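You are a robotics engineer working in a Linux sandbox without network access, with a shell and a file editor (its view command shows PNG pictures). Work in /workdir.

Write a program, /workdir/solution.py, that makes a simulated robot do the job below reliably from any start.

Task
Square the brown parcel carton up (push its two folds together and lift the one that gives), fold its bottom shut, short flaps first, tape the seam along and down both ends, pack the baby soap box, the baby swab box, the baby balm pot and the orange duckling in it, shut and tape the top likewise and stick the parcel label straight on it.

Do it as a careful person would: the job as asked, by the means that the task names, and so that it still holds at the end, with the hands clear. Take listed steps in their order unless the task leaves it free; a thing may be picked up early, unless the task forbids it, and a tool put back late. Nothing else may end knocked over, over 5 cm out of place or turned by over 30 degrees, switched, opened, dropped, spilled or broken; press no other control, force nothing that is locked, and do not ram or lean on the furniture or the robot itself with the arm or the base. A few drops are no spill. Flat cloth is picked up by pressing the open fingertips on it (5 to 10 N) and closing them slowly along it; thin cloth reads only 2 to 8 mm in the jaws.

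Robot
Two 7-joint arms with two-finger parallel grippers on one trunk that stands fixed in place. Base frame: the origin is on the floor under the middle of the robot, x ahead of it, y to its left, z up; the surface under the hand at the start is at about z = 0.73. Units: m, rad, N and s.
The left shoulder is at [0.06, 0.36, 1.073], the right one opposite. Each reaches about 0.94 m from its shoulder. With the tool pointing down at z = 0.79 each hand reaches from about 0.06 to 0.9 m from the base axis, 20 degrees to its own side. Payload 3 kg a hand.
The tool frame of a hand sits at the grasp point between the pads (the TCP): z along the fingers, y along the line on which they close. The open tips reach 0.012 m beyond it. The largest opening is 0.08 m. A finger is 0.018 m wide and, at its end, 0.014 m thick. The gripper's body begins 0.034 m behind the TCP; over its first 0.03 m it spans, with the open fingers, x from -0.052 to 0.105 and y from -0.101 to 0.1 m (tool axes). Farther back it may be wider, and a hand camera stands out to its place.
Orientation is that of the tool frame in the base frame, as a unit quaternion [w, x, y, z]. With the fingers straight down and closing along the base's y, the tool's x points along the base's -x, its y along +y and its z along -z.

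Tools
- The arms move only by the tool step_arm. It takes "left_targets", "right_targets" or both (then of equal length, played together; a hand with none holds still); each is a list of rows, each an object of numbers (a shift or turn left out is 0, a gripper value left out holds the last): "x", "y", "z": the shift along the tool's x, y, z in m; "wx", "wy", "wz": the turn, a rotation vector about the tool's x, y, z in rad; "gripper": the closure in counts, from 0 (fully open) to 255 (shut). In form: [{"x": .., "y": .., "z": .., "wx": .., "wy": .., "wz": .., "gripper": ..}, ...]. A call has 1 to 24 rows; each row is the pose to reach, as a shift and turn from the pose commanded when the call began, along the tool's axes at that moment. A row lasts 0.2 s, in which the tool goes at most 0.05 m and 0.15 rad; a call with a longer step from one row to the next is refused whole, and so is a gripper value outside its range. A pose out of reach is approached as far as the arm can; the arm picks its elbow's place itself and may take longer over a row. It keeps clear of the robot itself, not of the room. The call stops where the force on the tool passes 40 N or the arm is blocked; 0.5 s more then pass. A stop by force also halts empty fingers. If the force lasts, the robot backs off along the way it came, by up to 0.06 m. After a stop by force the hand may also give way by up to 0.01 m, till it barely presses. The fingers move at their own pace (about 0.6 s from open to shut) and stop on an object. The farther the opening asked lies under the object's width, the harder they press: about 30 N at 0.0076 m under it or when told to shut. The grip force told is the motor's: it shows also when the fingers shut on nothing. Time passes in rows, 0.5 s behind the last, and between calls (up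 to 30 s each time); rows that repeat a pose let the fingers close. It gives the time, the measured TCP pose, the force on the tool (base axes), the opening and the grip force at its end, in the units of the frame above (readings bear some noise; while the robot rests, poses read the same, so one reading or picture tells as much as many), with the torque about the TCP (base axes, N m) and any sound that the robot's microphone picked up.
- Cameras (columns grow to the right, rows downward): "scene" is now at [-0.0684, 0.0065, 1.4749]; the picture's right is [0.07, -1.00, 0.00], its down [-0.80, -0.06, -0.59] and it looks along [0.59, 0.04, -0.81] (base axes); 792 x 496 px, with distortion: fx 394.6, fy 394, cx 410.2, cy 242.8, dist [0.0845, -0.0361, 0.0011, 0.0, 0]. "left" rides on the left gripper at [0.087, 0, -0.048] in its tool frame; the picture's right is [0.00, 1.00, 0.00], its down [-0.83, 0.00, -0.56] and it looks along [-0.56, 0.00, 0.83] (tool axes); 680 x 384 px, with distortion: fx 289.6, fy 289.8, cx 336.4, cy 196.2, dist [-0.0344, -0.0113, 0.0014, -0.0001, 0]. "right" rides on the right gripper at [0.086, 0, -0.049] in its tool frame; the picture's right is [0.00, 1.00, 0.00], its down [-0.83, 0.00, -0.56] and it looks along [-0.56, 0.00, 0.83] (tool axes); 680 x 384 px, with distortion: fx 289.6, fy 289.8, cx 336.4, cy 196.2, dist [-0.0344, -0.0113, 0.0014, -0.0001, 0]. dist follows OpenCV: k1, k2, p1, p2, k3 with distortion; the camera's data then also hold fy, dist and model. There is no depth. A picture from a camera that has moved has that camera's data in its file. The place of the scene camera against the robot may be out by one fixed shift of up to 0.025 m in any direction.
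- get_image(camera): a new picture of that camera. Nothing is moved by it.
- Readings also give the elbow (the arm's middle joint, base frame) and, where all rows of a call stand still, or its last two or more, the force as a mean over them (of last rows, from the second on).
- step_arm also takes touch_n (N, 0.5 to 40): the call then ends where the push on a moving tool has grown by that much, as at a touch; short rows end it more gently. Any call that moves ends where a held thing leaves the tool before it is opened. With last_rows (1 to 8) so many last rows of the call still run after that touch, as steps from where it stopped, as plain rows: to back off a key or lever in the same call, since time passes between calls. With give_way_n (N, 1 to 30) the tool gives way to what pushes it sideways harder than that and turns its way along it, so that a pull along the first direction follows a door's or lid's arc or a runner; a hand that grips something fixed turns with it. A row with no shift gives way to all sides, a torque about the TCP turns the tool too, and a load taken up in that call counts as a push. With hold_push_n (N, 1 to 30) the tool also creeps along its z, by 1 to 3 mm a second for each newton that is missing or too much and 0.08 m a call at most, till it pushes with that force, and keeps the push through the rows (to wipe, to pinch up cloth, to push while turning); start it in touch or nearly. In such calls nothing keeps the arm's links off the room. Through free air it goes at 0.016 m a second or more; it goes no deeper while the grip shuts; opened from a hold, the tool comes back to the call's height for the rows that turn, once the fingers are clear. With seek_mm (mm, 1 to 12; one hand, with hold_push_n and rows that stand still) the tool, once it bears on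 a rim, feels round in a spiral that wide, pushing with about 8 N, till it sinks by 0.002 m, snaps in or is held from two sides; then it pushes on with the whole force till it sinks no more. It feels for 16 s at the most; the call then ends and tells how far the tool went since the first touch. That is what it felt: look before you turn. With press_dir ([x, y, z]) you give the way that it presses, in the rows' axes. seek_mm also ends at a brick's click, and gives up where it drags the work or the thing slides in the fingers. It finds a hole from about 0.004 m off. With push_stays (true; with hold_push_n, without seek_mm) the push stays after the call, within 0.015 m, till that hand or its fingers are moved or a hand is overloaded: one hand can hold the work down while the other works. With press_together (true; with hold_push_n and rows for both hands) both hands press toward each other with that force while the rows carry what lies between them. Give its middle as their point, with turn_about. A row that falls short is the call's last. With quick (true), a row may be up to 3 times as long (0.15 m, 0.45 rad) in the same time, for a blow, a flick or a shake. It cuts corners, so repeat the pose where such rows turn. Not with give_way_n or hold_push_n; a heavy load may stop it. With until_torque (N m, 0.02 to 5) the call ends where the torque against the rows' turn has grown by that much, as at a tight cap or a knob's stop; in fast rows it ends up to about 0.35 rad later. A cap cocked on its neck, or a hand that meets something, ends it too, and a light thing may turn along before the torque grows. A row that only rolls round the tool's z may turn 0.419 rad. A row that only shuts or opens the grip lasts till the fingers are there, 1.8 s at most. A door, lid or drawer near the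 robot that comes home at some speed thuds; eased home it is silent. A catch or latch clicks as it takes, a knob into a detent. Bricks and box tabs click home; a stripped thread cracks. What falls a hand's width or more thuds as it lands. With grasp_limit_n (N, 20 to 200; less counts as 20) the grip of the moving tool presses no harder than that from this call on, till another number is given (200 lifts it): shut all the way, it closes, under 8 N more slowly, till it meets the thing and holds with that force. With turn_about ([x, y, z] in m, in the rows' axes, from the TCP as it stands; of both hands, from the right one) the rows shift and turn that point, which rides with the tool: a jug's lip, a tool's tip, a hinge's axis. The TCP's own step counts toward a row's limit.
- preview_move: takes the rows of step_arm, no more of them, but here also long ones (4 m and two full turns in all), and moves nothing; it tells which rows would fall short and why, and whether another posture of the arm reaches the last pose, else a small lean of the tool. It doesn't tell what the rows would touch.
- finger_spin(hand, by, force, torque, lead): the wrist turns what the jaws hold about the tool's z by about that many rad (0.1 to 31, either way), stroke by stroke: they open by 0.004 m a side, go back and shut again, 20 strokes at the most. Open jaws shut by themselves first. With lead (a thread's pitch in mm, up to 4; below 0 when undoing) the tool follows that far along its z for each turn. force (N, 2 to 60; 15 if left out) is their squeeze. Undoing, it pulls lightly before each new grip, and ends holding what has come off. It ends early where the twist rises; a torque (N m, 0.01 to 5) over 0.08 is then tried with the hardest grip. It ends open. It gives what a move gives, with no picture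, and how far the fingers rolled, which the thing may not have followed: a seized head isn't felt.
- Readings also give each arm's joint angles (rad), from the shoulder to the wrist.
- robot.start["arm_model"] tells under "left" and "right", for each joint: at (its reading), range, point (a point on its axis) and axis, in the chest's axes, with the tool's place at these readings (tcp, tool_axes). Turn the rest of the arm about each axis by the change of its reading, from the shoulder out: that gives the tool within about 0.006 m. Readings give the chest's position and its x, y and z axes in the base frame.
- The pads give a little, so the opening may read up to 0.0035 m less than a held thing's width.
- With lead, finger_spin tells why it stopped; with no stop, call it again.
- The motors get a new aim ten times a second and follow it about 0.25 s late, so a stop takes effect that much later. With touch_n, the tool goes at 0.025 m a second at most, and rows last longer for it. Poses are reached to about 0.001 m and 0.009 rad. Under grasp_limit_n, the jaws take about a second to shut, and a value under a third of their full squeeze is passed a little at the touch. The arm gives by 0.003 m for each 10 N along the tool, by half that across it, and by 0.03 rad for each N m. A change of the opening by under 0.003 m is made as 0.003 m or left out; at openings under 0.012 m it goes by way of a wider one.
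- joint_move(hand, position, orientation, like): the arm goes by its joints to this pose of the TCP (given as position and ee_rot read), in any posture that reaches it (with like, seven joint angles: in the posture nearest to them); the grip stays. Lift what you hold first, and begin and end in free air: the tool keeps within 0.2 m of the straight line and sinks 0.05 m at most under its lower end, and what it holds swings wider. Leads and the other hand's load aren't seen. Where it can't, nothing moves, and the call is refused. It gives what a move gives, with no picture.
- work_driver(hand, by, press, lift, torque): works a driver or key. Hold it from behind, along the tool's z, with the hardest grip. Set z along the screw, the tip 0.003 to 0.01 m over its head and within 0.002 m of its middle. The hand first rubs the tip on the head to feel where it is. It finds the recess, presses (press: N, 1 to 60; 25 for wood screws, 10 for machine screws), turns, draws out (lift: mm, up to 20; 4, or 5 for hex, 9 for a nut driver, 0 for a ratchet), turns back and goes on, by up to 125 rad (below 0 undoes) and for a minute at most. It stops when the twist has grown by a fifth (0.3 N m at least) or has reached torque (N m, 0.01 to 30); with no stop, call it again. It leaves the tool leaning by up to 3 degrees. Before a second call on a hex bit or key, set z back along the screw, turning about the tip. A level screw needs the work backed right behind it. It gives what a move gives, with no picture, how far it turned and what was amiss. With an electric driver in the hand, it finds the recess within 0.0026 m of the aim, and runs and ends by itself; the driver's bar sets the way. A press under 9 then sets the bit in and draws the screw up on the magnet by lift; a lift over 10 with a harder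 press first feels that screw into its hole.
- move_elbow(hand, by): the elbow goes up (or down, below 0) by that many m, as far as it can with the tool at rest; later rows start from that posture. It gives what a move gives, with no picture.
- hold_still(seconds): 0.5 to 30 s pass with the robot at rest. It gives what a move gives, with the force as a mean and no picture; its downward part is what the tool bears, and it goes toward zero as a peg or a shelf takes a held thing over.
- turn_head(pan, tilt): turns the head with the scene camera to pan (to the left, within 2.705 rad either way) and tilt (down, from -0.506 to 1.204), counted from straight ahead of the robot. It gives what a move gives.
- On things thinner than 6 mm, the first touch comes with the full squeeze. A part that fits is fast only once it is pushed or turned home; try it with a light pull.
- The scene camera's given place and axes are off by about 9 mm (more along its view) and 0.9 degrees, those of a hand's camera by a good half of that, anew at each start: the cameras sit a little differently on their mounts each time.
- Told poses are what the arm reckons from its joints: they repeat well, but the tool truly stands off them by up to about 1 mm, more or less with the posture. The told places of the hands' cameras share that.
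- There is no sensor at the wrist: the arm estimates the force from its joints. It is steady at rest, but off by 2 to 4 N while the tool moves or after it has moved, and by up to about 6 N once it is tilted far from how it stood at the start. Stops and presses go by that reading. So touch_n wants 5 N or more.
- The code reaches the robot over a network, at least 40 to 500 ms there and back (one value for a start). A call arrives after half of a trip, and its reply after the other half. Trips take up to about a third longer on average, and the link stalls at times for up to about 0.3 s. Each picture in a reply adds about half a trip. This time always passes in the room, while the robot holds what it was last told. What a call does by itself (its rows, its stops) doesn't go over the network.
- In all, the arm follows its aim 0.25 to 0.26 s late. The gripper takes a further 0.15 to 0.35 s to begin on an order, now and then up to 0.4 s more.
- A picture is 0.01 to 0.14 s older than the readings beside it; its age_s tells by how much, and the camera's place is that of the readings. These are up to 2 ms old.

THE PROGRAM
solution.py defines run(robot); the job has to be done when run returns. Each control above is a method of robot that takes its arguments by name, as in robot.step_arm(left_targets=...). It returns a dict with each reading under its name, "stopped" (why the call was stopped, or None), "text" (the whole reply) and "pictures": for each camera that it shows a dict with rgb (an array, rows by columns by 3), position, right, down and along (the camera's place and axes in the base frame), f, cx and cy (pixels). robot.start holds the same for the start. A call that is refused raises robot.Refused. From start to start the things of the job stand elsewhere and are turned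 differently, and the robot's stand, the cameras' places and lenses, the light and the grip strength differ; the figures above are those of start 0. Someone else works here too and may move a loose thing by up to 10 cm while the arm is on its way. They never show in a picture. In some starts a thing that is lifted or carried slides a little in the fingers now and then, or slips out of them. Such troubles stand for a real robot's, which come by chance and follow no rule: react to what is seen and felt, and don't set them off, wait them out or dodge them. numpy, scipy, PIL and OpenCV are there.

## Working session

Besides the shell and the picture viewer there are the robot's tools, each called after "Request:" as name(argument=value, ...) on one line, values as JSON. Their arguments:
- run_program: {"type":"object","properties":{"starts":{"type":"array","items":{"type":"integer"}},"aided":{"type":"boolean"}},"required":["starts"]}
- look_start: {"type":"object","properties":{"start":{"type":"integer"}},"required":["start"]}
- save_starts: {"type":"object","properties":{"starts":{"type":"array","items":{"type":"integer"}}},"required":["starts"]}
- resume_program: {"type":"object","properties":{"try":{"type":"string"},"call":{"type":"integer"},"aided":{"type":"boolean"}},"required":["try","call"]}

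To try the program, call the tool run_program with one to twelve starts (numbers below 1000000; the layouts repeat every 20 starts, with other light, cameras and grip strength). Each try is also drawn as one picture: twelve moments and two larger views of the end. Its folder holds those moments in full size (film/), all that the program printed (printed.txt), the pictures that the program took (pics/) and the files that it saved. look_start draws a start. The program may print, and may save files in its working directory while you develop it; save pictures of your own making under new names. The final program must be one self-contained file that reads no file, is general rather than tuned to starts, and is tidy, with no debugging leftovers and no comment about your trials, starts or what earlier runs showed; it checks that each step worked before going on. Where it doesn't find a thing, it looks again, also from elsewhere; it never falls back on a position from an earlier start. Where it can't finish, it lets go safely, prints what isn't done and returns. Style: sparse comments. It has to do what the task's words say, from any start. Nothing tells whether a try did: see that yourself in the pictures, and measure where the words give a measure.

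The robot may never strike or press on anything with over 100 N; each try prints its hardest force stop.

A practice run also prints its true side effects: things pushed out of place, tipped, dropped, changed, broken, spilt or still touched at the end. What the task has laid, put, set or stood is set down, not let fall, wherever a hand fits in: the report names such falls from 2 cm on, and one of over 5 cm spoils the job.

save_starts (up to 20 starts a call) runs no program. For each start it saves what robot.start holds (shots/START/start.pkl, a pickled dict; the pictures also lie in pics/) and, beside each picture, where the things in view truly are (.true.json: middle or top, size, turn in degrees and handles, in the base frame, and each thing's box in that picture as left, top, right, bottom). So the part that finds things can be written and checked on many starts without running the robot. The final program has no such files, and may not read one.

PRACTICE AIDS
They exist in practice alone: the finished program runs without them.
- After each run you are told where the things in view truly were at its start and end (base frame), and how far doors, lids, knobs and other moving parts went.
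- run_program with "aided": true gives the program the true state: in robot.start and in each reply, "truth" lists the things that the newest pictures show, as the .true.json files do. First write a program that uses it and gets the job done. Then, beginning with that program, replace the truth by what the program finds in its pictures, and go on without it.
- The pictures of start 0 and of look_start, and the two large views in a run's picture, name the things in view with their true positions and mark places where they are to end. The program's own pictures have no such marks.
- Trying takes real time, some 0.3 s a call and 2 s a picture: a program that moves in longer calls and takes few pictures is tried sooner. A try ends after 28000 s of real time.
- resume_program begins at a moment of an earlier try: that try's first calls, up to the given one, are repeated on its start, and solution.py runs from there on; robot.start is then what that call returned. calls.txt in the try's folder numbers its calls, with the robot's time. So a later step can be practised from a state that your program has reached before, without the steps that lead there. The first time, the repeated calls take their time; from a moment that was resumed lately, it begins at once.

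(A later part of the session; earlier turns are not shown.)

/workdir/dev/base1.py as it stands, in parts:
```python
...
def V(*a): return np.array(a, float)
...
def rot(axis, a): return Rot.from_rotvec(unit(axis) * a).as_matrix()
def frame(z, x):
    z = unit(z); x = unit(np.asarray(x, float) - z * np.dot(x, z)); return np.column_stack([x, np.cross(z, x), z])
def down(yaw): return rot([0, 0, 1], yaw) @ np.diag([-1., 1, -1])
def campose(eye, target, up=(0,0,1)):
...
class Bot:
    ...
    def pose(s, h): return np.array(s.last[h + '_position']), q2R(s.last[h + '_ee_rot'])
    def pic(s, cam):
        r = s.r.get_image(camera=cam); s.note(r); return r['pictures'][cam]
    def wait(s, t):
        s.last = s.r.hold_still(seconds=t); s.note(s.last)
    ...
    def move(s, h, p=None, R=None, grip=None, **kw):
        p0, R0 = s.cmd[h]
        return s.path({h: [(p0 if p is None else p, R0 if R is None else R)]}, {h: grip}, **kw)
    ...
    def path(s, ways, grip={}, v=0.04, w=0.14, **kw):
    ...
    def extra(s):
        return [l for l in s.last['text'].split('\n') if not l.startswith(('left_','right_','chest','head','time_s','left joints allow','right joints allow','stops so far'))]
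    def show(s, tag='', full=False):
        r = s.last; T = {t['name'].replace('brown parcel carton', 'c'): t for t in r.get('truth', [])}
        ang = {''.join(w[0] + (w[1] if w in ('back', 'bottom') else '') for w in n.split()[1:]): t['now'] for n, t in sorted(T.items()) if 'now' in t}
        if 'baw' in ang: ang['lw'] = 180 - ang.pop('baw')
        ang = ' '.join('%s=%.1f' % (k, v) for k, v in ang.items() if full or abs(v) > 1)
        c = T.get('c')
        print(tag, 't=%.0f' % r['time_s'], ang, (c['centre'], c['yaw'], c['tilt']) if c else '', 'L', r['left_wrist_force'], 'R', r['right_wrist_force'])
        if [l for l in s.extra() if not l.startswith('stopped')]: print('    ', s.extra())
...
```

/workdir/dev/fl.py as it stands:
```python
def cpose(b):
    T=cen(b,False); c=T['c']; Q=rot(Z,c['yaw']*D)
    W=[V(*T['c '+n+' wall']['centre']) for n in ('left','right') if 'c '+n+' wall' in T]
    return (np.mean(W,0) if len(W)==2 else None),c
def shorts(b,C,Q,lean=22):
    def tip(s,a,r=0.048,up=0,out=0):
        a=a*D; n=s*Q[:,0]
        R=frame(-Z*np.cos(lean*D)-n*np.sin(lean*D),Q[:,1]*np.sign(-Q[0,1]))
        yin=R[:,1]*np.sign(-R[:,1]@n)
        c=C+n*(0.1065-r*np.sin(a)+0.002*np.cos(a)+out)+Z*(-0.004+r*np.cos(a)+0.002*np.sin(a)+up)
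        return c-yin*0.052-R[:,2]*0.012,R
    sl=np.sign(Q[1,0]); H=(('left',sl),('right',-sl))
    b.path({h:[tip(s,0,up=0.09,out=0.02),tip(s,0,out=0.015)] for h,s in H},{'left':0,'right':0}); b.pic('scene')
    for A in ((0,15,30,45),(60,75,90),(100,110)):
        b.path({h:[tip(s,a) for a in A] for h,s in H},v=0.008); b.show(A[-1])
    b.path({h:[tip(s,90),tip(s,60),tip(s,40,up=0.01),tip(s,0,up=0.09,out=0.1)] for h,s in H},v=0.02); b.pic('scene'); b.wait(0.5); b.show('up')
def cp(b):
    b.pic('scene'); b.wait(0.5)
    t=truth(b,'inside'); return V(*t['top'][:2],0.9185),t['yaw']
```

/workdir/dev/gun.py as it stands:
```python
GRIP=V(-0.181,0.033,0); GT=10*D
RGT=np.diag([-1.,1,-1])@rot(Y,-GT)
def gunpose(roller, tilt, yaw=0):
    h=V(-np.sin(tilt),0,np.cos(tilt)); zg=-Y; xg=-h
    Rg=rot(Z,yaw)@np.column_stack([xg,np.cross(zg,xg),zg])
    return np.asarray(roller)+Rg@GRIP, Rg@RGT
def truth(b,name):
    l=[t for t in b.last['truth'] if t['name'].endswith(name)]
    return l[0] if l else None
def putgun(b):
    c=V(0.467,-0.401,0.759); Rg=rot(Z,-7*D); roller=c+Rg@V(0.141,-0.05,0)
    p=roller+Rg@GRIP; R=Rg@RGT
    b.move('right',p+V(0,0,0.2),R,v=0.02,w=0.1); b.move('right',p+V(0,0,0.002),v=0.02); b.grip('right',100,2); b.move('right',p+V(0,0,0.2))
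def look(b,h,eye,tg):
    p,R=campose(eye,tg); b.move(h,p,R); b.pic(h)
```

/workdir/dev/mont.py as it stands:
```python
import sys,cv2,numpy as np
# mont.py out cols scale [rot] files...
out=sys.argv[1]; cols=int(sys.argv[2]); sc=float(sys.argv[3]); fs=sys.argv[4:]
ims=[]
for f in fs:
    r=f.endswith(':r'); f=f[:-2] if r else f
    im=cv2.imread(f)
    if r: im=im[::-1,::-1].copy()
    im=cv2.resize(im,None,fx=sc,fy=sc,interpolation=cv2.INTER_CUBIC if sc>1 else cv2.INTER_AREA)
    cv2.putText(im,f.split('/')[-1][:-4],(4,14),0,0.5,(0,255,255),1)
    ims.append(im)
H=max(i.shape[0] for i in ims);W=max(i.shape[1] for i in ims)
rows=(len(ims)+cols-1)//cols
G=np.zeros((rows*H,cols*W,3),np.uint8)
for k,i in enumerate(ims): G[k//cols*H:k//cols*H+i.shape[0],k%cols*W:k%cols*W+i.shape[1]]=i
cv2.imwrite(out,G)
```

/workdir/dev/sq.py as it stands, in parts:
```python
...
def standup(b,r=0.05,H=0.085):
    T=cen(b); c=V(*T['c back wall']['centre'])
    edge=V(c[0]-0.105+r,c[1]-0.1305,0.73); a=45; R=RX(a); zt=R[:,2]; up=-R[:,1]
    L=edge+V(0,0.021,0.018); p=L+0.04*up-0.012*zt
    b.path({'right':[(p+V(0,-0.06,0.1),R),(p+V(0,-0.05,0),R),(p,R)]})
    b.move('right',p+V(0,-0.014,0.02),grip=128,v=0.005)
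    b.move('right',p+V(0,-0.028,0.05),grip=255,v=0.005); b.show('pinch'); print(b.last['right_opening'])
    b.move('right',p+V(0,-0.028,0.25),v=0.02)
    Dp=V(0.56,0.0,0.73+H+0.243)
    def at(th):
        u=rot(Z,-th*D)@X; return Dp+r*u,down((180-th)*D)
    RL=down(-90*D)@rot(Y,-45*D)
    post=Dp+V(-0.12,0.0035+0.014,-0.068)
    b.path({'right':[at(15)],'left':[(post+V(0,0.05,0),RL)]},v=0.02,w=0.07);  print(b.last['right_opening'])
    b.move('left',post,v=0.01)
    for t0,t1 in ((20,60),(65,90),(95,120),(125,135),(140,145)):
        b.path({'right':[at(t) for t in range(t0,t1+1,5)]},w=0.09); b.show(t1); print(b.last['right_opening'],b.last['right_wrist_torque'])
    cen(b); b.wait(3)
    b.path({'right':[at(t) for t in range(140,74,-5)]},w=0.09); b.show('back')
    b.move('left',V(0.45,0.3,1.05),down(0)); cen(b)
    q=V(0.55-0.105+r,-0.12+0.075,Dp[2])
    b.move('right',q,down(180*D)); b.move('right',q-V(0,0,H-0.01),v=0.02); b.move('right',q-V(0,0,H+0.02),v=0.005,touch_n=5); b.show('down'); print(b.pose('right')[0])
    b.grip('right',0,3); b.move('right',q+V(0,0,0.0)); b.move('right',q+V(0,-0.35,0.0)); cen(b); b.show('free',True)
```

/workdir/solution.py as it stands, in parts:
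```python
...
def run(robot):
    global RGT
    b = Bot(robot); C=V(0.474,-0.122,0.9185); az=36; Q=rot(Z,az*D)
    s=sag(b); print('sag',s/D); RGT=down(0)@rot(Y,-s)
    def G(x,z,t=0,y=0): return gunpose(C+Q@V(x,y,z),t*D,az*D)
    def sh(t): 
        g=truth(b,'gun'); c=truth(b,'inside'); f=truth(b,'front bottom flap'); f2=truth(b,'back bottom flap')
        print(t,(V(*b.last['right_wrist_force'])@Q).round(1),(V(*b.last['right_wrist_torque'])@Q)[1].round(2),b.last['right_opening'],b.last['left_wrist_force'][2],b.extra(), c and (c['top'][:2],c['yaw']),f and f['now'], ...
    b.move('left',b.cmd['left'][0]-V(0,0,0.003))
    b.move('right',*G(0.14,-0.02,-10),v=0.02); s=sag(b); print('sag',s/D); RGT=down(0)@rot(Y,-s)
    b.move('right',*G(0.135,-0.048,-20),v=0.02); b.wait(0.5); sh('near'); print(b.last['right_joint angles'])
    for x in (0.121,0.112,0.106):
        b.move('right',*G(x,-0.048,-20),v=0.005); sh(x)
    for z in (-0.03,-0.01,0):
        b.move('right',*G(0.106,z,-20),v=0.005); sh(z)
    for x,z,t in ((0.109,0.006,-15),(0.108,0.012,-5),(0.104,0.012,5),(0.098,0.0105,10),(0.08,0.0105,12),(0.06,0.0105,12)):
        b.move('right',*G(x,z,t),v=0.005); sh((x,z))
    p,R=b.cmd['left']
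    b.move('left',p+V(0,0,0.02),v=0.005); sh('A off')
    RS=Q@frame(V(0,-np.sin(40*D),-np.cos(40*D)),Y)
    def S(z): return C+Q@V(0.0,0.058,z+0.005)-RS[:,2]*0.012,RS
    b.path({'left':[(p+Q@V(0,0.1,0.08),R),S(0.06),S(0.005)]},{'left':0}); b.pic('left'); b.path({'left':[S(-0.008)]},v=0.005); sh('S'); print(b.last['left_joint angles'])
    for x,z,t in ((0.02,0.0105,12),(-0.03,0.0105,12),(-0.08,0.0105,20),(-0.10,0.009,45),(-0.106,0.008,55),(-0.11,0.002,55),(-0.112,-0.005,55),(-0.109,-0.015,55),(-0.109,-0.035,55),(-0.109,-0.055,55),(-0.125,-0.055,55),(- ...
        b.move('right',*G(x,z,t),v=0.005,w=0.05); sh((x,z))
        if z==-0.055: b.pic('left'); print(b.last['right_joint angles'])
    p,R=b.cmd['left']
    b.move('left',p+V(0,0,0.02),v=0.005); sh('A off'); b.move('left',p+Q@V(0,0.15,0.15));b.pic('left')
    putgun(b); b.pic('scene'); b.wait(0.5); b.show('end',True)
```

View /workdir/start0/pics/000_scene.png

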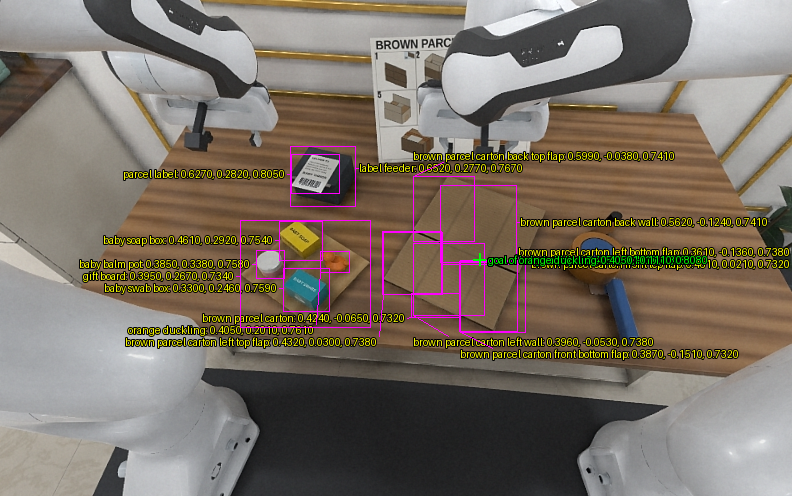

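```bash
cd /workdir; ls runs/036*/ runs/036*/pics runs/036*/film; cut -c1-260 runs/036*/printed.txt | tail -50
```

```text
runs/036_start19/:
calls.txt
film
film.png
pics
printed.txt
solution.py

runs/036_start19/film:
00_201s.png
01_212s.png
02_225s.png
03_227s.png
04_233s.png
05_245s.png
06_259s.png
07_275s.png
08_291s.png
09_311s.png
10_319s.png
11_321s.png

runs/036_start19/pics:
168_scene.json
168_scene.png
169_right.json
169_right.png
173_scene.json
173_scene.png
174_right.json
174_right.png
194_left.json
194_left.png
207_left.json
207_left.png
210_left.json
210_left.png
212_left.json
212_left.png
217_left.json
217_left.png
223_scene.json
223_scene.png
sag 19.190571288203483
sag 19.239477625219624
near [0.1 0.7 0.6] -0.12 0.0221 17.1 [] ([0.474, -0.122], -144.0) 90.3 90.3
[-0.002, 0.991, 0.517, 1.025, 0.728, 1.719, 1.525]
0.121 [1.1 0.5 1.8] -0.1 0.0221 17.5 [] ([0.474, -0.122], -144.0) 90.3 90.3
0.112 [5.5 0.9 1.2] -0.86 0.0221 17.9 ['heard: rip'] ([0.474, -0.122], -144.0) 90.3 90.3
0.106 [ 6.1 -0.7  1.3] -1.0 0.0227 17.6 [] ([0.474, -0.122], -144.0) 90.3 90.3
-0.03 [ 3.9  0.  -0.6] -0.97 0.023 18.1 [] ([0.474, -0.123], -144.0) 90.3 90.3
-0.01 [ 4.   0.8 -0.9] -0.79 0.023 17.8 ['heard: rip'] ([0.474, -0.123], -144.0) 90.3 90.3
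0 [ 3.6  0.2 -0.2] -0.81 0.023 17.8 ['heard: rip'] ([0.474, -0.123], -144.0) 90.3 90.3
(0.109, 0.006) [3.3 1.4 2.6] -0.44 0.0227 18.2 [] ([0.475, -0.122], -144.0) 90.3 90.3
(0.108, 0.012) [2.9 1.2 2.1] -0.19 0.0221 17.8 ['heard: rip'] ([0.475, -0.122], -144.0) 90.3 90.3
(0.104, 0.012) [ 3.2 -0.5  4.7] -0.44 0.0221 17.7 [] ([0.475, -0.122], -144.0) 90.3 90.3
(0.098, 0.0105) [7.2 0.9 8.3] -0.73 0.0224 17.6 [] ([0.475, -0.122], -144.0) 90.3 90.3
(0.08, 0.0105) [ 3.6  0.2 13.9] -0.32 0.0237 17.0 [] ([0.474, -0.122], -144.0) 90.3 90.3
(0.06, 0.0105) [ 2.5 -1.3 12. ] -0.27 0.0237 17.4 ['right hand out of reach, approached as far as the arm can: row 4 (row 4: the arm would meet the other arm; short by 0.004 m and 0.0 rad)', 'heard: rip'] ([0.474, -0.122], -144.0) 90.3 90.3
  !short left 0.008 [1.319, 0.429, -0.37, 1.862, 0.201, 0.894, 1.48] []
A off [ 2.8 -0.3 12.7] -0.23 0.0234 -2.3 [] ([0.474, -0.121], -144.0) 90.3 90.3
S [ 1.4 -1.4 13. ] -0.27 0.023 19.9 [] ([0.475, -0.122], -144.0) 90.3 90.3
[-0.065, 0.482, 1.121, 2.412, 0.97, -0.445, -1.168]
(0.02, 0.0105) [ 5.1  1.  21.7] -0.83 0.0243 19.9 ['heard: rip'] ([0.475, -0.122], -144.0) 90.3 90.3
(-0.03, 0.0105) [ 3.9  0.5 17.1] -0.71 0.025 19.7 ['heard: rip'] ([0.475, -0.122], -144.0) 90.3 90.3
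(-0.08, 0.0105) [3.7 1.2 8.8] -0.2 0.0243 19.6 ['heard: rip, rip, rip'] ([0.475, -0.122], -144.0) 90.3 90.3
(-0.1, 0.009) [ 2.8 -0.3  5.3] -0.11 0.023 20.0 ['heard: rip, rip'] ([0.475, -0.122], -144.0) 90.3 90.3
(-0.106, 0.008) [2.6 1.1 7.5] -0.12 0.023 20.2 [] ([0.475, -0.122], -144.0) 90.3 90.3
(-0.11, 0.002) [ 0.7  0.8 11.7] -0.7 0.0234 19.7 [] ([0.475, -0.122], -144.0) 90.3 90.3
(-0.112, -0.005) [ 0.9  1.8 13.1] -0.74 0.0243 20.0 [] ([0.475, -0.122], -144.0) 90.3 90.3
(-0.109, -0.015) [ 0.6  2.  11.1] -0.9 0.0256 19.2 ['heard: rip'] ([0.475, -0.122], -144.0) 90.3 90.3
(-0.109, -0.035) [ 0.7  1.8 13.9] -1.03 0.0285 19.7 [] ([0.475, -0.123], -144.0) 90.3 90.3
(-0.109, -0.055) [ 1.4  0.2 13.5] -1.32 0.0317 19.7 [] ([0.475, -0.123], -144.0) 90.3 90.3
[-0.593, -0.269, 0.243, 2.85, 0.887, 1.789, -0.628]
(-0.125, -0.055) [ 3.4  0.4 12.1] -1.26 0.0317 19.8 [] ([0.475, -0.122], -144.0) 90.3 90.3
[-0.614, -0.291, 0.216, 2.873, 0.843, 1.805, -0.642]
(-0.14, -0.055) [ 2.9  1.1 10.4] -1.29 0.0317 20.1 [] ([0.475, -0.122], -144.0) 90.3 90.3
[-0.635, -0.312, 0.19, 2.892, 0.799, 1.819, -0.658]
(-0.17, -0.04) [ 23.6 -10.1 -18. ] -0.71 0.0333 20.0 ['the right upper arm leant on something, up to 31 N'] ([0.475, -0.123], -144.0) 90.3 90.3
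(-0.17, 0.03) [0.2 1.  0.9] 0.38 0.0224 19.1 ['the right upper arm leant on something, up to 27 N', 'heard: snap'] ([0.475, -0.122], -144.0) 90.3 90.3
A off [0.8 0.8 1.3] 0.39 0.0224 -2.9 [] ([0.474, -0.122], -144.0) 90.3 90.3
  !short right 0.007 [0.382, 0.414, -0.36, 2.529, 2.576, 0.124, -2.377] []
end t=321 babof=90.3 fbof=90.3 ftf=1.1 lbof=90.0 ltf=-1.3 lw=87.7 rbof=90.0 rtf=0.8 rw=87.7 ([0.429, -0.06, 0.861], -144.0, 90) L [1.1, -1.8, -3.2] R [0.2, -1.0, 0.6]
```

```bash
cd /workdir; cat dev/lay.py; python3 dev/lay.py 2>&1 | cut -c1-250 | head -60; cat shots/0/pics/000_scene.true.json | head -c 5000
```

```text
import json,glob,cv2,numpy as np,pickle
S=330
def px(p): return (int(200-(p[1]+0.05)*S*0.95+20),int(250-(p[0]-0.22)*S*0.95))
G=np.full((4*260,5*440,3),255,np.uint8)
for s in range(20):
    T={}
    for f in glob.glob(f'shots/{s}/pics/*.true.json'):
        d=json.load(open(f))
        for t in (d if isinstance(d,list) else d['things']): T[t['name']]=t
    im=np.full((260,440,3),255,np.uint8)
    for x in np.arange(0.3,1.0,0.1): cv2.line(im,px((x,0.7)),px((x,-0.8)),(230,230,230))
    for y in np.arange(-0.7,0.7,0.1): cv2.line(im,px((0.2,y)),px((1,y)),(230,230,230) if abs(y)>0.01 else (150,150,150))
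    def rect(c,yaw,x0,x1,y0,y1,col):
        a=np.radians(yaw);u=np.array([np.cos(a),np.sin(a)]);v=np.array([-u[1],u[0]])
        cv2.polylines(im,[np.array([px(np.array(c[:2])+u*i+v*j) for i,j in((x0,y0),(x1,y0),(x1,y1),(x0,y1))])],True,col,1)
    row=[]
    for n,t in T.items():
        if n=='brown parcel carton': rect(t['centre'],t['yaw'],-0.105,0.255,-0.13,0.13,(0,80,160)); row.append(('c',t['centre'][:2],t['yaw']))
        elif 'centre' in t and 'size' in t:
            rect(t['centre'],t['yaw'],-t['size'][0]/2,t['size'][0]/2,-t['size'][1]/2,t['size'][1]/2,(200,0,0) if 'gun' in n else (0,0,0))
            if n in('blue tape gun','gift board','label feeder'): row.append((n[:6],t['centre'][:2],t['yaw']))
    cv2.putText(im,str(s),(5,20),0,0.7,(0,0,255),2)
    cv2.rectangle(im,(0,0),(439,259),(0,0,0))
    G[s//5*260:s//5*260+260,s%5*440:s%5*440+440]=im
    print(s,sorted(row),[n for n in T if 'leaf' in n and print(T[n])])
cv2.imwrite('/tmp/a.png',G)
0 [('c', [0.424, -0.065], -23.0), ('gift b', [0.395, 0.267], 149.0), ('label ', [0.652, 0.277], -103.0)] []
1 [('blue t', [0.422, -0.579], -1.0), ('c', [0.42, -0.332], -24.0), ('gift b', [0.408, 0.042], -135.0), ('label ', [0.642, 0.081], -96.0)] []
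2 [('c', [0.546, -0.271], 28.0), ('gift b', [0.571, 0.189], -59.0), ('label ', [0.836, 0.048], -84.0)] []
3 [('c', [0.449, -0.151], 6.0), ('label ', [0.639, 0.19], -104.0)] []
4 [('blue t', [0.539, -0.478], 0.0), ('c', [0.494, -0.246], 9.0), ('gift b', [0.503, 0.221], 179.0), ('label ', [0.723, 0.197], -92.0)] []
5 [('c', [0.363, -0.131], 0.0), ('gift b', [0.409, 0.203], -122.0), ('label ', [0.638, 0.182], -76.0)] []
6 [('c', [0.532, -0.016], -10.0), ('gift b', [0.503, 0.303], -142.0)] []
7 [('blue t', [0.497, -0.474], 18.0), ('c', [0.432, -0.179], 21.0), ('gift b', [0.441, 0.174], -51.0)] []
8 [('blue t', [0.504, -0.521], -26.0), ('c', [0.467, -0.281], -15.0), ('gift b', [0.444, 0.132], 68.0)] []
{'name': 'parcel leaflet', 'centre': [0.85, -0.068, 0.863], 'size': [0.42, 0.193, 0.265], 'yaw': -81.0, 'tilt': 0, 'foot_top_z': [0.73, 0.995], 'box': [-55, 185, 254, 489]}
9 [('c', [0.401, -0.064], -32.0), ('gift b', [0.398, 0.237], -80.0), ('label ', [0.615, 0.233], -87.0)] []
10 [('c', [0.549, -0.197], 11.0), ('gift b', [0.554, 0.087], -156.0), ('label ', [0.76, 0.091], -88.0)] []
{'name': 'parcel leaflet', 'centre': [0.825, -0.217, 0.863], 'size': [0.42, 0.193, 0.265], 'yaw': -107.0, 'tilt': 0, 'foot_top_z': [0.73, 0.995], 'box': [-57, 209, 257, 493]}
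11 [('blue t', [0.461, -0.536], -3.0), ('gift b', [0.416, 0.177], -120.0), ('label ', [0.649, 0.164], -110.0)] []
12 [('blue t', [0.47, -0.471], 16.0), ('c', [0.473, -0.128], 40.0), ('gift b', [0.432, 0.267], -157.0), ('label ', [0.734, 0.146], -100.0)] []
13 [('label ', [0.613, 0.149], -108.0)] []
14 [('c', [0.563, -0.013], 9.0), ('gift b', [0.506, 0.275], 46.0)] []
15 [('blue t', [0.565, -0.462], -15.0), ('c', [0.494, -0.199], -15.0), ('gift b', [0.501, 0.105], -61.0), ('label ', [0.771, 0.171], -65.0)] []
{'name': 'parcel leaflet', 'centre': [0.852, -0.209, 0.863], 'size': [0.42, 0.193, 0.265], 'yaw': -93.0, 'tilt': 0, 'foot_top_z': [0.73, 0.995], 'box': [-2, 182, 200, 427]}
16 [('c', [0.476, -0.196], -10.0)] []
{'name': 'parcel leaflet', 'centre': [0.903, -0.002, 0.863], 'size': [0.42, 0.193, 0.265], 'yaw': -99.0, 'tilt': 0, 'foot_top_z': [0.73, 0.995], 'box': [-3, 232, 222, 534]}
17 [('blue t', [0.578, -0.358], 3.0), ('c', [0.496, -0.028], -39.0), ('gift b', [0.451, 0.25], -85.0), ('label ', [0.736, 0.338], -54.0)] []
18 [('blue t', [0.455, -0.414], -7.0), ('c', [0.43, -0.16], -18.0), ('gift b', [0.433, 0.155], 101.0), ('label ', [0.654, 0.266], -118.0)] []
19 [('blue t', [0.467, -0.401], -7.0), ('c', [0.496, -0.112], 0.0), ('gift b', [0.457, 0.307], -79.0)] []
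{"time_s": 0.0, "things": [{"name": "brown parcel carton", "centre": [0.424, -0.065, 0.732], "size": [0.21, 0.111, 0.004], "yaw": -23.0, "tilt": 0, "foot_top_z": [0.73, 0.733], "box": [411, 293, 460, 317]}, {"name": "baby soap box", "centre": [0.461, 0.292, 0.754], "size": [0.08, 0.052, 0.032], "yaw": -127.0, "tilt": 0, "foot_top_z": [0.738, 0.77], "box": [279, 221, 322, 260]}, {"name": "brown parcel carton inside", "top": [0.405, -0.111, 0.808], "size": [0.198, 0.138], "yaw": -23.0}, {"name": "baby swab box", "centre": [0.33, 0.246, 0.759], "size": [0.074, 0.048, 0.042], "yaw": -117.0, "tilt": 0, "foot_top_z": [0.738, 0.78], "box": [283, 268, 329, 311]}, {"name": "baby balm pot", "centre": [0.385, 0.338, 0.758], "size": [0.051, 0.051, 0.04], "yaw": 149.0, "tilt": 0, "foot_top_z": [0.738, 0.778], "box": [256, 250, 284, 278]}, {"name": "orange duckling", "centre": [0.405, 0.201, 0.761], "size": [0.051, 0.04, 0.047], "yaw": 79.0, "tilt": 0, "foot_top_z": [0.738, 0.785], "box": [320, 251, 349, 272]}, {"name": "parcel label", "centre": [0.627, 0.282, 0.805], "size": [0.076, 0.114, 0.0], "yaw": -103.0, "tilt": 0, "foot_top_z": [0.804, 0.806], "box": [291, 154, 339, 193]}, {"name": "label feeder", "centre": [0.652, 0.277, 0.767], "size": [0.12, 0.118, 0.075], "yaw": -103.0, "tilt": 0, "foot_top_z": [0.73, 0.805], "box": [290, 146, 355, 206]}, {"name": "brown parcel carton left wall", "centre": [0.396, -0.053, 0.738], "moves": "turns", "axis": [-0.39, -0.92, 0.0], "pivot": [0.465, -0.083, 0.739], "now": 2.0, "shut_open": [90.0, 0.0], "box": [413, 243, 484, 315]}, {"name": "brown parcel carton back wall", "centre": [0.562, -0.124, 0.741], "moves": "turns", "axis": [-0.39, -0.92, 0.0], "pivot": [0.658, -0.165, 0.739], "now": 178.0, "shut_open": [90.0, 0.0], "box": [440, 185, 516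, 262]}, {"name": "gift board", "centre": [0.395, 0.267, 0.734], "size": [0.19, 0.21, 0.008], "yaw": 149.0, "tilt": 0, "foot_top_z": [0.73, 0.738], "box": [240, 220, 370, 327]}, {"name": "brown parcel carton left top flap", "centre": [0.432, 0.03, 0.738], "handles": [[0.443, 0.057, 0.738]], "moves": "turns", "axis": [-0.92, 0.39, -0.03], "pivot": [0.417, -0.006, 0.738], "now": 0.0, "shut_open": [90.0, 0.0], "box": [383, 232, 442, 294]}, {"name": "brown parcel carton front top flap", "centre": [0.461, 0.021, 0.732], "handles": [[0.473, 0.049, 0.732]], "moves": "turns", "axis": [0.92, -0.39, 0.0], "pivot": [0.446, -0.014, 0.732], "now": 0.0, "shut_open": [90.0, 0.0], "box": [382, 231, 441, 294]}, {"name": "brown parcel carton back top flap", "centre": [0.599, -0.038, 0.741], "handles": [[0.61, -0.01, 0.741]], "moves": "turns", "axis": [-0.92, 0.39, 0.0], "pivot": [0.584, -0.073, 0.741], "now": 0.0, "shut_open": [90.0, 0.0], "box": [413, 176, 474, 241]}, {"name": "brown parcel carton left bottom flap", "centre": [0.361, -0.136, 0.738], "handles": [[0.371, -0.173, 0.739]], "moves": "turns", "axis": [0.92, -0.39, 0.03], "pivot": [0.376, -0.101, 0.738], "now": 0.0, "shut_open": [90.0, 0.0], "box": [459, 261, 517, 331]}, {"name": "brown parcel carton front bottom flap", "centre": [0.387, -0.151, 0.732], "handles": [[0.344, -0.165, 0.732]], "moves": "turns", "axis": [-0.92, 0.39, 0.0], "pivot": [0.402, -0.116, 0.732], "now": 0.0, "shut_open": [90.0, 0.0], "box": [460, 260, 525, 332]}]}
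```

```bash
cd /workdir; cat > dev/e19.py <<'EOF'
def sag(b):
    b.pic('scene'); b.pic('right'); b.wait(0.5); g=truth(b,'gun'); p,R=b.pose('right')
    d=(V(*g['handles'][0])-V(*g['centre']))@R
    return np.arctan2(-d[2],d[0])
def run(robot):
    global RGT
    b = Bot(robot); C=V(0.474,-0.122,0.9185); az=36; Q=rot(Z,az*D)
    s=sag(b); print('sag',s/D); RGT=down(0)@rot(Y,-s)
    def G(x,z,t=0,y=0): return gunpose(C+Q@V(x,y,z),t*D,az*D)
    def F(): return V(*b.last['right_wrist_force'])@Q
    def sh(t): 
        c=truth(b,'inside')
        print(np.round(t,4),F().round(1),(V(*b.last['right_wrist_torque'])@Q)[1].round(2),b.last['right_opening'],b.extra(), c and (c['top'][:2],c['yaw']))
    b.move('left',b.cmd['left'][0]-V(0,0,0.003))
    b.move('right',*G(0.14,-0.02,-10),v=0.02)
    b.move('right',*G(0.135,-0.048,-25),v=0.02); b.wait(0.5); sh(0)
    for x in (0.124,0.118,0.112,0.108):
        b.move('right',*G(x,-0.048,-25),v=0.005); sh(x)
    for z in (-0.03,-0.006):
        b.move('right',*G(0.108,z,-25),v=0.005); sh(z)
    for x,z,t in ((0.110,0.004,-20),(0.109,0.011,-10),(0.104,0.013,5),(0.096,0.013,15),(0.08,0.013,18)):
        b.move('right',*G(x,z,t),v=0.005); sh((x,z))
    p,R=b.cmd['left']
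    b.move('left',p+V(0,0,0.02),v=0.005); sh(1)
    RS=Q@frame(V(0,-np.sin(30*D),-np.cos(30*D)),Y)
    def S(z): return C+Q@V(0.0,0.062,z+0.005)-RS[:,2]*0.012,RS
    b.path({'left':[(p+Q@V(0,0.1,0.08),R),S(0.06),S(0.005)]},{'left':0}); b.path({'left':[S(-0.008)]},v=0.005); sh(2); print(b.last['left_joint angles'],b.last['left_wrist_force'])
    z=0.013
    for x in (0.06,0.03,0,-0.03,-0.06,-0.085,-0.10):
        z+=np.clip((F()[2]-9)*0.0003,-0.002,0.002)
        b.move('right',*G(x,z,15),v=0.005); sh((x,z))
    z0=z+9*0.00045
    for ph,t,d in ((0,18,4),(20,28,4),(40,42,4),(60,55,5),(80,58,6),(90,58,8)):
        r=0.0135-d/1000
        x=-0.1075-r*np.sin(ph*D); z=z0-0.0135+r*np.cos(ph*D)-0.003*ph/90
        b.move('right',*G(x,z,t),v=0.003,w=0.06); sh((ph,x,z))
    for z in (-0.015,-0.03,-0.048):
        b.move('right',*G(x,z,58),v=0.005); sh((x,z))
    print(b.last['right_joint angles'])
    for x,z,t in ((-0.125,-0.05,58),(-0.135,-0.05,45),(-0.145,-0.05,30),(-0.16,-0.04,15),(-0.17,0.03,10)):
        b.move('right',*G(x,z,t),v=0.005,w=0.06); sh((x,z))
    p,R=b.cmd['left']
    b.move('left',p+V(0,0,0.02),v=0.005); b.move('left',p+Q@V(0,0.15,0.15))
    b.move('right',*G(0,0.1,10,-0.2))
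    putgun(b); b.move('left',V(0.45,0.3,1.1),down(0)); b.pic('scene'); b.wait(0.5); b.show('end',True)
    b.move('left',*campose(C+Q@V(0.2,0.15,0.15),C+Q@V(0.1,0,-0.02))); b.pic('left')
    b.move('left',V(0.45,0.3,1.1),down(0))
EOF
cat dev/base1.py dev/sq.py dev/fl.py dev/gun.py dev/e19.py > solution.py
```

```text
(no output)
```

Request:
resume_program(try="035_start19", call=131, aided=true)

```text
start 19: the program ran to its end; ended at 338 s after 55 calls; force stops 0; side effects: none; picture: runs/037_start19/film.png
truly, at the start (base frame, m): brown parcel carton middle [0.496, -0.112, 0.732], turned 0.0 degrees; baby soap box middle [0.394, 0.339, 0.754], turned 5.0 degrees; brown parcel carton inside top [0.496, -0.162, 0.808], turned 0.0 degrees; baby swab box middle [0.516, 0.272, 0.759], turned 15.0 degrees; baby balm pot middle [0.411, 0.252, 0.758], turned -79.0 degrees; orange duckling middle [0.5, 0.359, 0.761], turned -149.0 degrees; parcel label middle [0.673, 0.147, 0.805], turned -67.0 degrees; brown parcel carton left bottom flap middle [0.466, -0.202, 0.738], turned to 0.0 degrees (shut 90.0, open 0.0); brown parcel carton left wall middle [0.465, -0.112, 0.738], turned to 2.0 degrees (shut 90.0, open 0.0); brown parcel carton front bottom flap middle [0.496, -0.206, 0.732], turned to 0.0 degrees (shut 90.0, open 0.0); brown parcel carton back bottom flap middle [0.646, -0.206, 0.741], turned to 0.0 degrees (shut 90.0, open 0.0); brown parcel carton back wall middle [0.645, -0.112, 0.741], turned to 178.0 degrees (shut 90.0, open 0.0); brown parcel carton left top flap middle [0.465, -0.022, 0.738], turned to 0.0 degrees (shut 90.0, open 0.0); gift board middle [0.457, 0.307, 0.734], turned -79.0 degrees; brown parcel carton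 front top flap middle [0.495, -0.018, 0.732], turned to 0.0 degrees (shut 90.0, open 0.0); blue tape gun middle [0.467, -0.401, 0.759], turned -7.0 degrees
truly, at the end (base frame, m): brown parcel carton middle [0.429, -0.06, 0.861], turned -144.0 degrees; baby soap box middle [0.394, 0.339, 0.754], turned 5.0 degrees; brown parcel carton inside top [0.475, -0.122, 0.911], turned -144.0 degrees; baby swab box middle [0.516, 0.272, 0.759], turned 15.0 degrees; baby balm pot middle [0.411, 0.252, 0.758], turned -79.0 degrees; orange duckling middle [0.5, 0.359, 0.761], turned -149.0 degrees; parcel label middle [0.673, 0.147, 0.805], turned -67.0 degrees; blue tape gun middle [0.47, -0.401, 0.759], turned -7.0 degrees; brown parcel carton right wall middle [0.386, -0.187, 0.861], turned to 87.6 degrees (shut 90.0, open 0.0); brown parcel carton right bottom flap middle [0.417, -0.165, 0.913], turned to 90.0 degrees (shut 90.0, open 0.0); brown parcel carton back wall middle [0.515, -0.188, 0.861], turned to 92.4 degrees (shut 90.0, open 0.0); brown parcel carton back bottom flap middle [0.492, -0.157, 0.917], turned to 90.3 degrees (shut 90.0, open 0.0); brown parcel carton right top flap middle [0.386, -0.186, 0.772], turned to 0.8 degrees (shut 90.0, open 0.0); brown parcel carton back top flap middle [0.514, -0.187, 0.768], turned to 1.3 degrees (shut 90.0, open 0.0); brown parcel carton front bottom flap middle [0.452, -0.091, 0.917], turned to 90.3 degrees (shut 90.0, open 0.0); brown parcel carton left bottom flap middle [0.527, -0.082, 0.913], turned to 90.0 degrees (shut 90.0, open 0.0)
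truly, parts that move: brown parcel carton left bottom flap turns from 90 (shut) to 0 (open) degrees: 0 at the start, 0 to 90 on the way, 90 at the end; brown parcel carton left wall turns from 90 (shut) to 0 (open) degrees: 2 at the start, 2 to 87.7 on the way, 87.6 at the end; brown parcel carton front bottom flap turns from 90 (shut) to 0 (open) degrees: 0 at the start, 0 to 90.3 on the way, 90.3 at the end; brown parcel carton back bottom flap turns from 90 (shut) to 0 (open) degrees: 0 at the start, 0 to 90.3 on the way, 90.3 at the end; brown parcel carton back wall turns from 90 (shut) to 0 (open) degrees: 178 at the start, 92.3 to 178 on the way, 92.4 at the end; brown parcel carton left top flap turns from 90 (shut) to 0 (open) degrees: 0 at the start, -1.3 to 0 on the way, -1.3 at the end; brown parcel carton front top flap turns from 90 (shut) to 0 (open) degrees: 0 at the start, 0 to 1 on the way, 0.7 at the end; brown parcel carton right bottom flap turns from 90 (shut) to 0 (open) degrees: 89.9 at the start, 89.9 to 90 on the way, 90 at the end
0.011] [ 1.8 -0.3  1.7] -0.25 0.0224 ['heard: rip'] ([0.475, -0.122], -144.0)
[0.104 0.013] [5.9 0.8 3.8] -0.33 0.0221 [] ([0.475, -0.122], -144.0)
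[0.096 0.013] [ 3.8 -0.3  8.4] 0.01 0.0221 [] ([0.475, -0.122], -144.0)
[0.08  0.013] [3.4 1.4 8.9] -0.01 0.0221 ['heard: rip'] ([0.475, -0.122], -144.0)
  !short left 0.008 [1.318, 0.429, -0.37, 1.864, 0.201, 0.892, 1.478] []
1 [2.6 1.5 9.8] 0.07 0.0221 [] ([0.474, -0.121], -144.0)
2 [ 1.8 -1.2  8.1] -0.05 0.0221 [] ([0.475, -0.122], -144.0)
[1.145, 0.194, -0.171, 2.409, 0.885, 0.012, -0.836] [0.1, -1.0, 13.1]
[0.06   0.0127] [ 3.  -0.2 11. ] -0.07 0.0221 ['heard: rip'] ([0.475, -0.122], -144.0)
[0.03   0.0133] [ 2.1 -0.2  8.9] 0.07 0.0221 ['heard: rip'] ([0.475, -0.122], -144.0)
[0.     0.0133] [2.5 1.1 4.8] 0.13 0.0221 ['heard: rip'] ([0.475, -0.122], -144.0)
[-0.03   0.012] [3.3 1.1 8.8] -0.04 0.0221 ['heard: rip'] ([0.475, -0.122], -144.0)
[-0.06   0.012] [2.7 1.1 9. ] -0.07 0.0221 ['heard: rip'] ([0.475, -0.122], -144.0)
[-0.085  0.012] [3.2 0.3 8.2] -0.04 0.0221 ['heard: rip'] ([0.475, -0.122], -144.0)
[-0.1     0.0117] [ 2.3  1.3 10.2] -0.04 0.0221 ['heard: rip'] ([0.475, -0.123], -144.0)
[ 0.     -0.1075  0.0118] [ 2.4 -0.8  8.7] 0.05 0.0221 [] ([0.475, -0.122], -144.0)
[20.     -0.1107  0.0106] [ 1.9  0.9 10.6] -0.28 0.0221 [] ([0.475, -0.122], -144.0)
[40.     -0.1136  0.0082] [ 2.   0.7 10.5] -0.33 0.0221 [] ([0.475, -0.122], -144.0)
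[60.     -0.1149  0.0045] [ 2.4 -1.1 10. ] -0.49 0.0221 [] ([0.475, -0.122], -144.0)
[80.     -0.1149  0.0009] [ 0.   0.7 12. ] -0.63 0.0224 [] ([0.475, -0.122], -144.0)
[90.     -0.113  -0.0007] [ 1.3  1.6 12. ] -0.64 0.0227 [] ([0.475, -0.122], -144.0)
[-0.113 -0.015] [ 0.   0.4 11. ] -0.79 0.0246 [] ([0.475, -0.122], -144.0)
[-0.113 -0.03 ] [ 1.5  1.2 11.4] -0.85 0.0266 ['heard: rip'] ([0.475, -0.122], -144.0)
[-0.113 -0.048] [ 1.4  1.4 11.9] -0.98 0.0294 [] ([0.475, -0.123], -144.0)
[-0.583, -0.281, 0.204, 2.868, 0.878, 1.813, -0.681]
[-0.125 -0.05 ] [ 3.1  1.6 11. ] -1.09 0.0298 [] ([0.475, -0.122], -144.0)
[-0.135 -0.05 ] [ 0.2  0.2 11.5] -1.24 0.0314 [] ([0.475, -0.122], -144.0)
[-0.145 -0.05 ] [-1.5  0.6 16.2] -1.67 0.0346 [] ([0.475, -0.123], -144.0)
[-0.16 -0.04] [-1.8 -0.1 29.9] -3.0 0.0355 [] ([0.475, -0.122], -144.0)
[-0.17  0.03] [ 0.4  1.1 -0.9] 0.11 0.0221 ['heard: snap'] ([0.475, -0.122], -144.0)
end t=331 babof=90.3 batf=1.3 fbof=90.3 lbof=90.0 rbof=90.0 rtf=0.8 rw=87.6 lw=87.6 ([0.429, -0.06, 0.861], -144.0, 90) L [0.5, -1.6, -1.7] R [2.2, -1.2, 1.0]
```

```bash
cd /workdir; head -12 runs/037*/printed.txt | cut -c1-200; ls runs/037*/film runs/037*/pics runs/036*/pics | tr '\n' ' '; python3 dev/mont.py /tmp/a.png 2 1.0 runs/036*/pics/207_left.png:r runs/036*/pics/212_left.png:r runs/036*/pics/174_right.png:r $(ls runs/037*/pics/*left.png | tail -1):r
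```

```text
sag 19.190571288203483
0 [-0.   0.5  1.9] -0.18 0.0221 [] ([0.474, -0.122], -144.0)
0.124 [ 1.5  1.1 -0.1] 0.01 0.0221 [] ([0.474, -0.122], -144.0)
0.118 [ 3.5 -0.2  0.2] -0.51 0.0221 [] ([0.474, -0.122], -144.0)
0.112 [6.  1.1 1.1] -0.86 0.0221 ['heard: rip'] ([0.473, -0.122], -144.0)
0.108 [5.8 1.3 0.5] -0.93 0.0227 [] ([0.474, -0.122], -144.0)
-0.03 [5.  0.8 0.5] -0.77 0.0227 [] ([0.474, -0.123], -144.0)
-0.006 [ 3.8 -0.   0.1] -0.78 0.0227 ['heard: rip'] ([0.474, -0.123], -144.0)
[0.11  0.004] [3.8 0.1 0.9] -0.57 0.0227 ['heard: rip'] ([0.474, -0.122], -144.0)
[0.109 0.011] [ 1.8 -0.3  1.7] -0.25 0.0224 ['heard: rip'] ([0.475, -0.122], -144.0)
[0.104 0.013] [5.9 0.8 3.8] -0.33 0.0221 [] ([0.475, -0.122], -144.0)
[0.096 0.013] [ 3.8 -0.3  8.4] 0.01 0.0221 [] ([0.475, -0.122], -144.0)
runs/036_start19/pics: 168_scene.json 168_scene.png 169_right.json 169_right.png 173_scene.json 173_scene.png 174_right.json 174_right.png 194_left.json 194_left.png 207_left.json 207_left.png 210_left.json 210_left.png 212_left.json 212_left.png 217_left.json 217_left.png 223_scene.json 223_scene.png  runs/037_start19/film: 00_225s.png 01_227s.png 02_239s.png 03_239s.png 04_253s.png 05_268s.png 06_285s.png 07_302s.png 08_319s.png 09_319s.png 10_329s.png 11_338s.png  runs/037_start19/pics: 169_scene.json 169_scene.png 170_right.json 170_right.png 225_scene.json 225_scene.png 228_left.json 228_left.png [ WARN:0@0.009] global loadsave.cpp:275 findDecoder imread_('runs/036*/pics/207_left.png'): can't open/read file: check file path/integrity
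Traceback (most recent call last):
  File "/workdir/dev/mont.py", line 8, in <module>
    if r: im=im[::-1,::-1].copy()
             ~~^^^^^^^^^^^
TypeError: 'NoneType' object is not subscriptable
```

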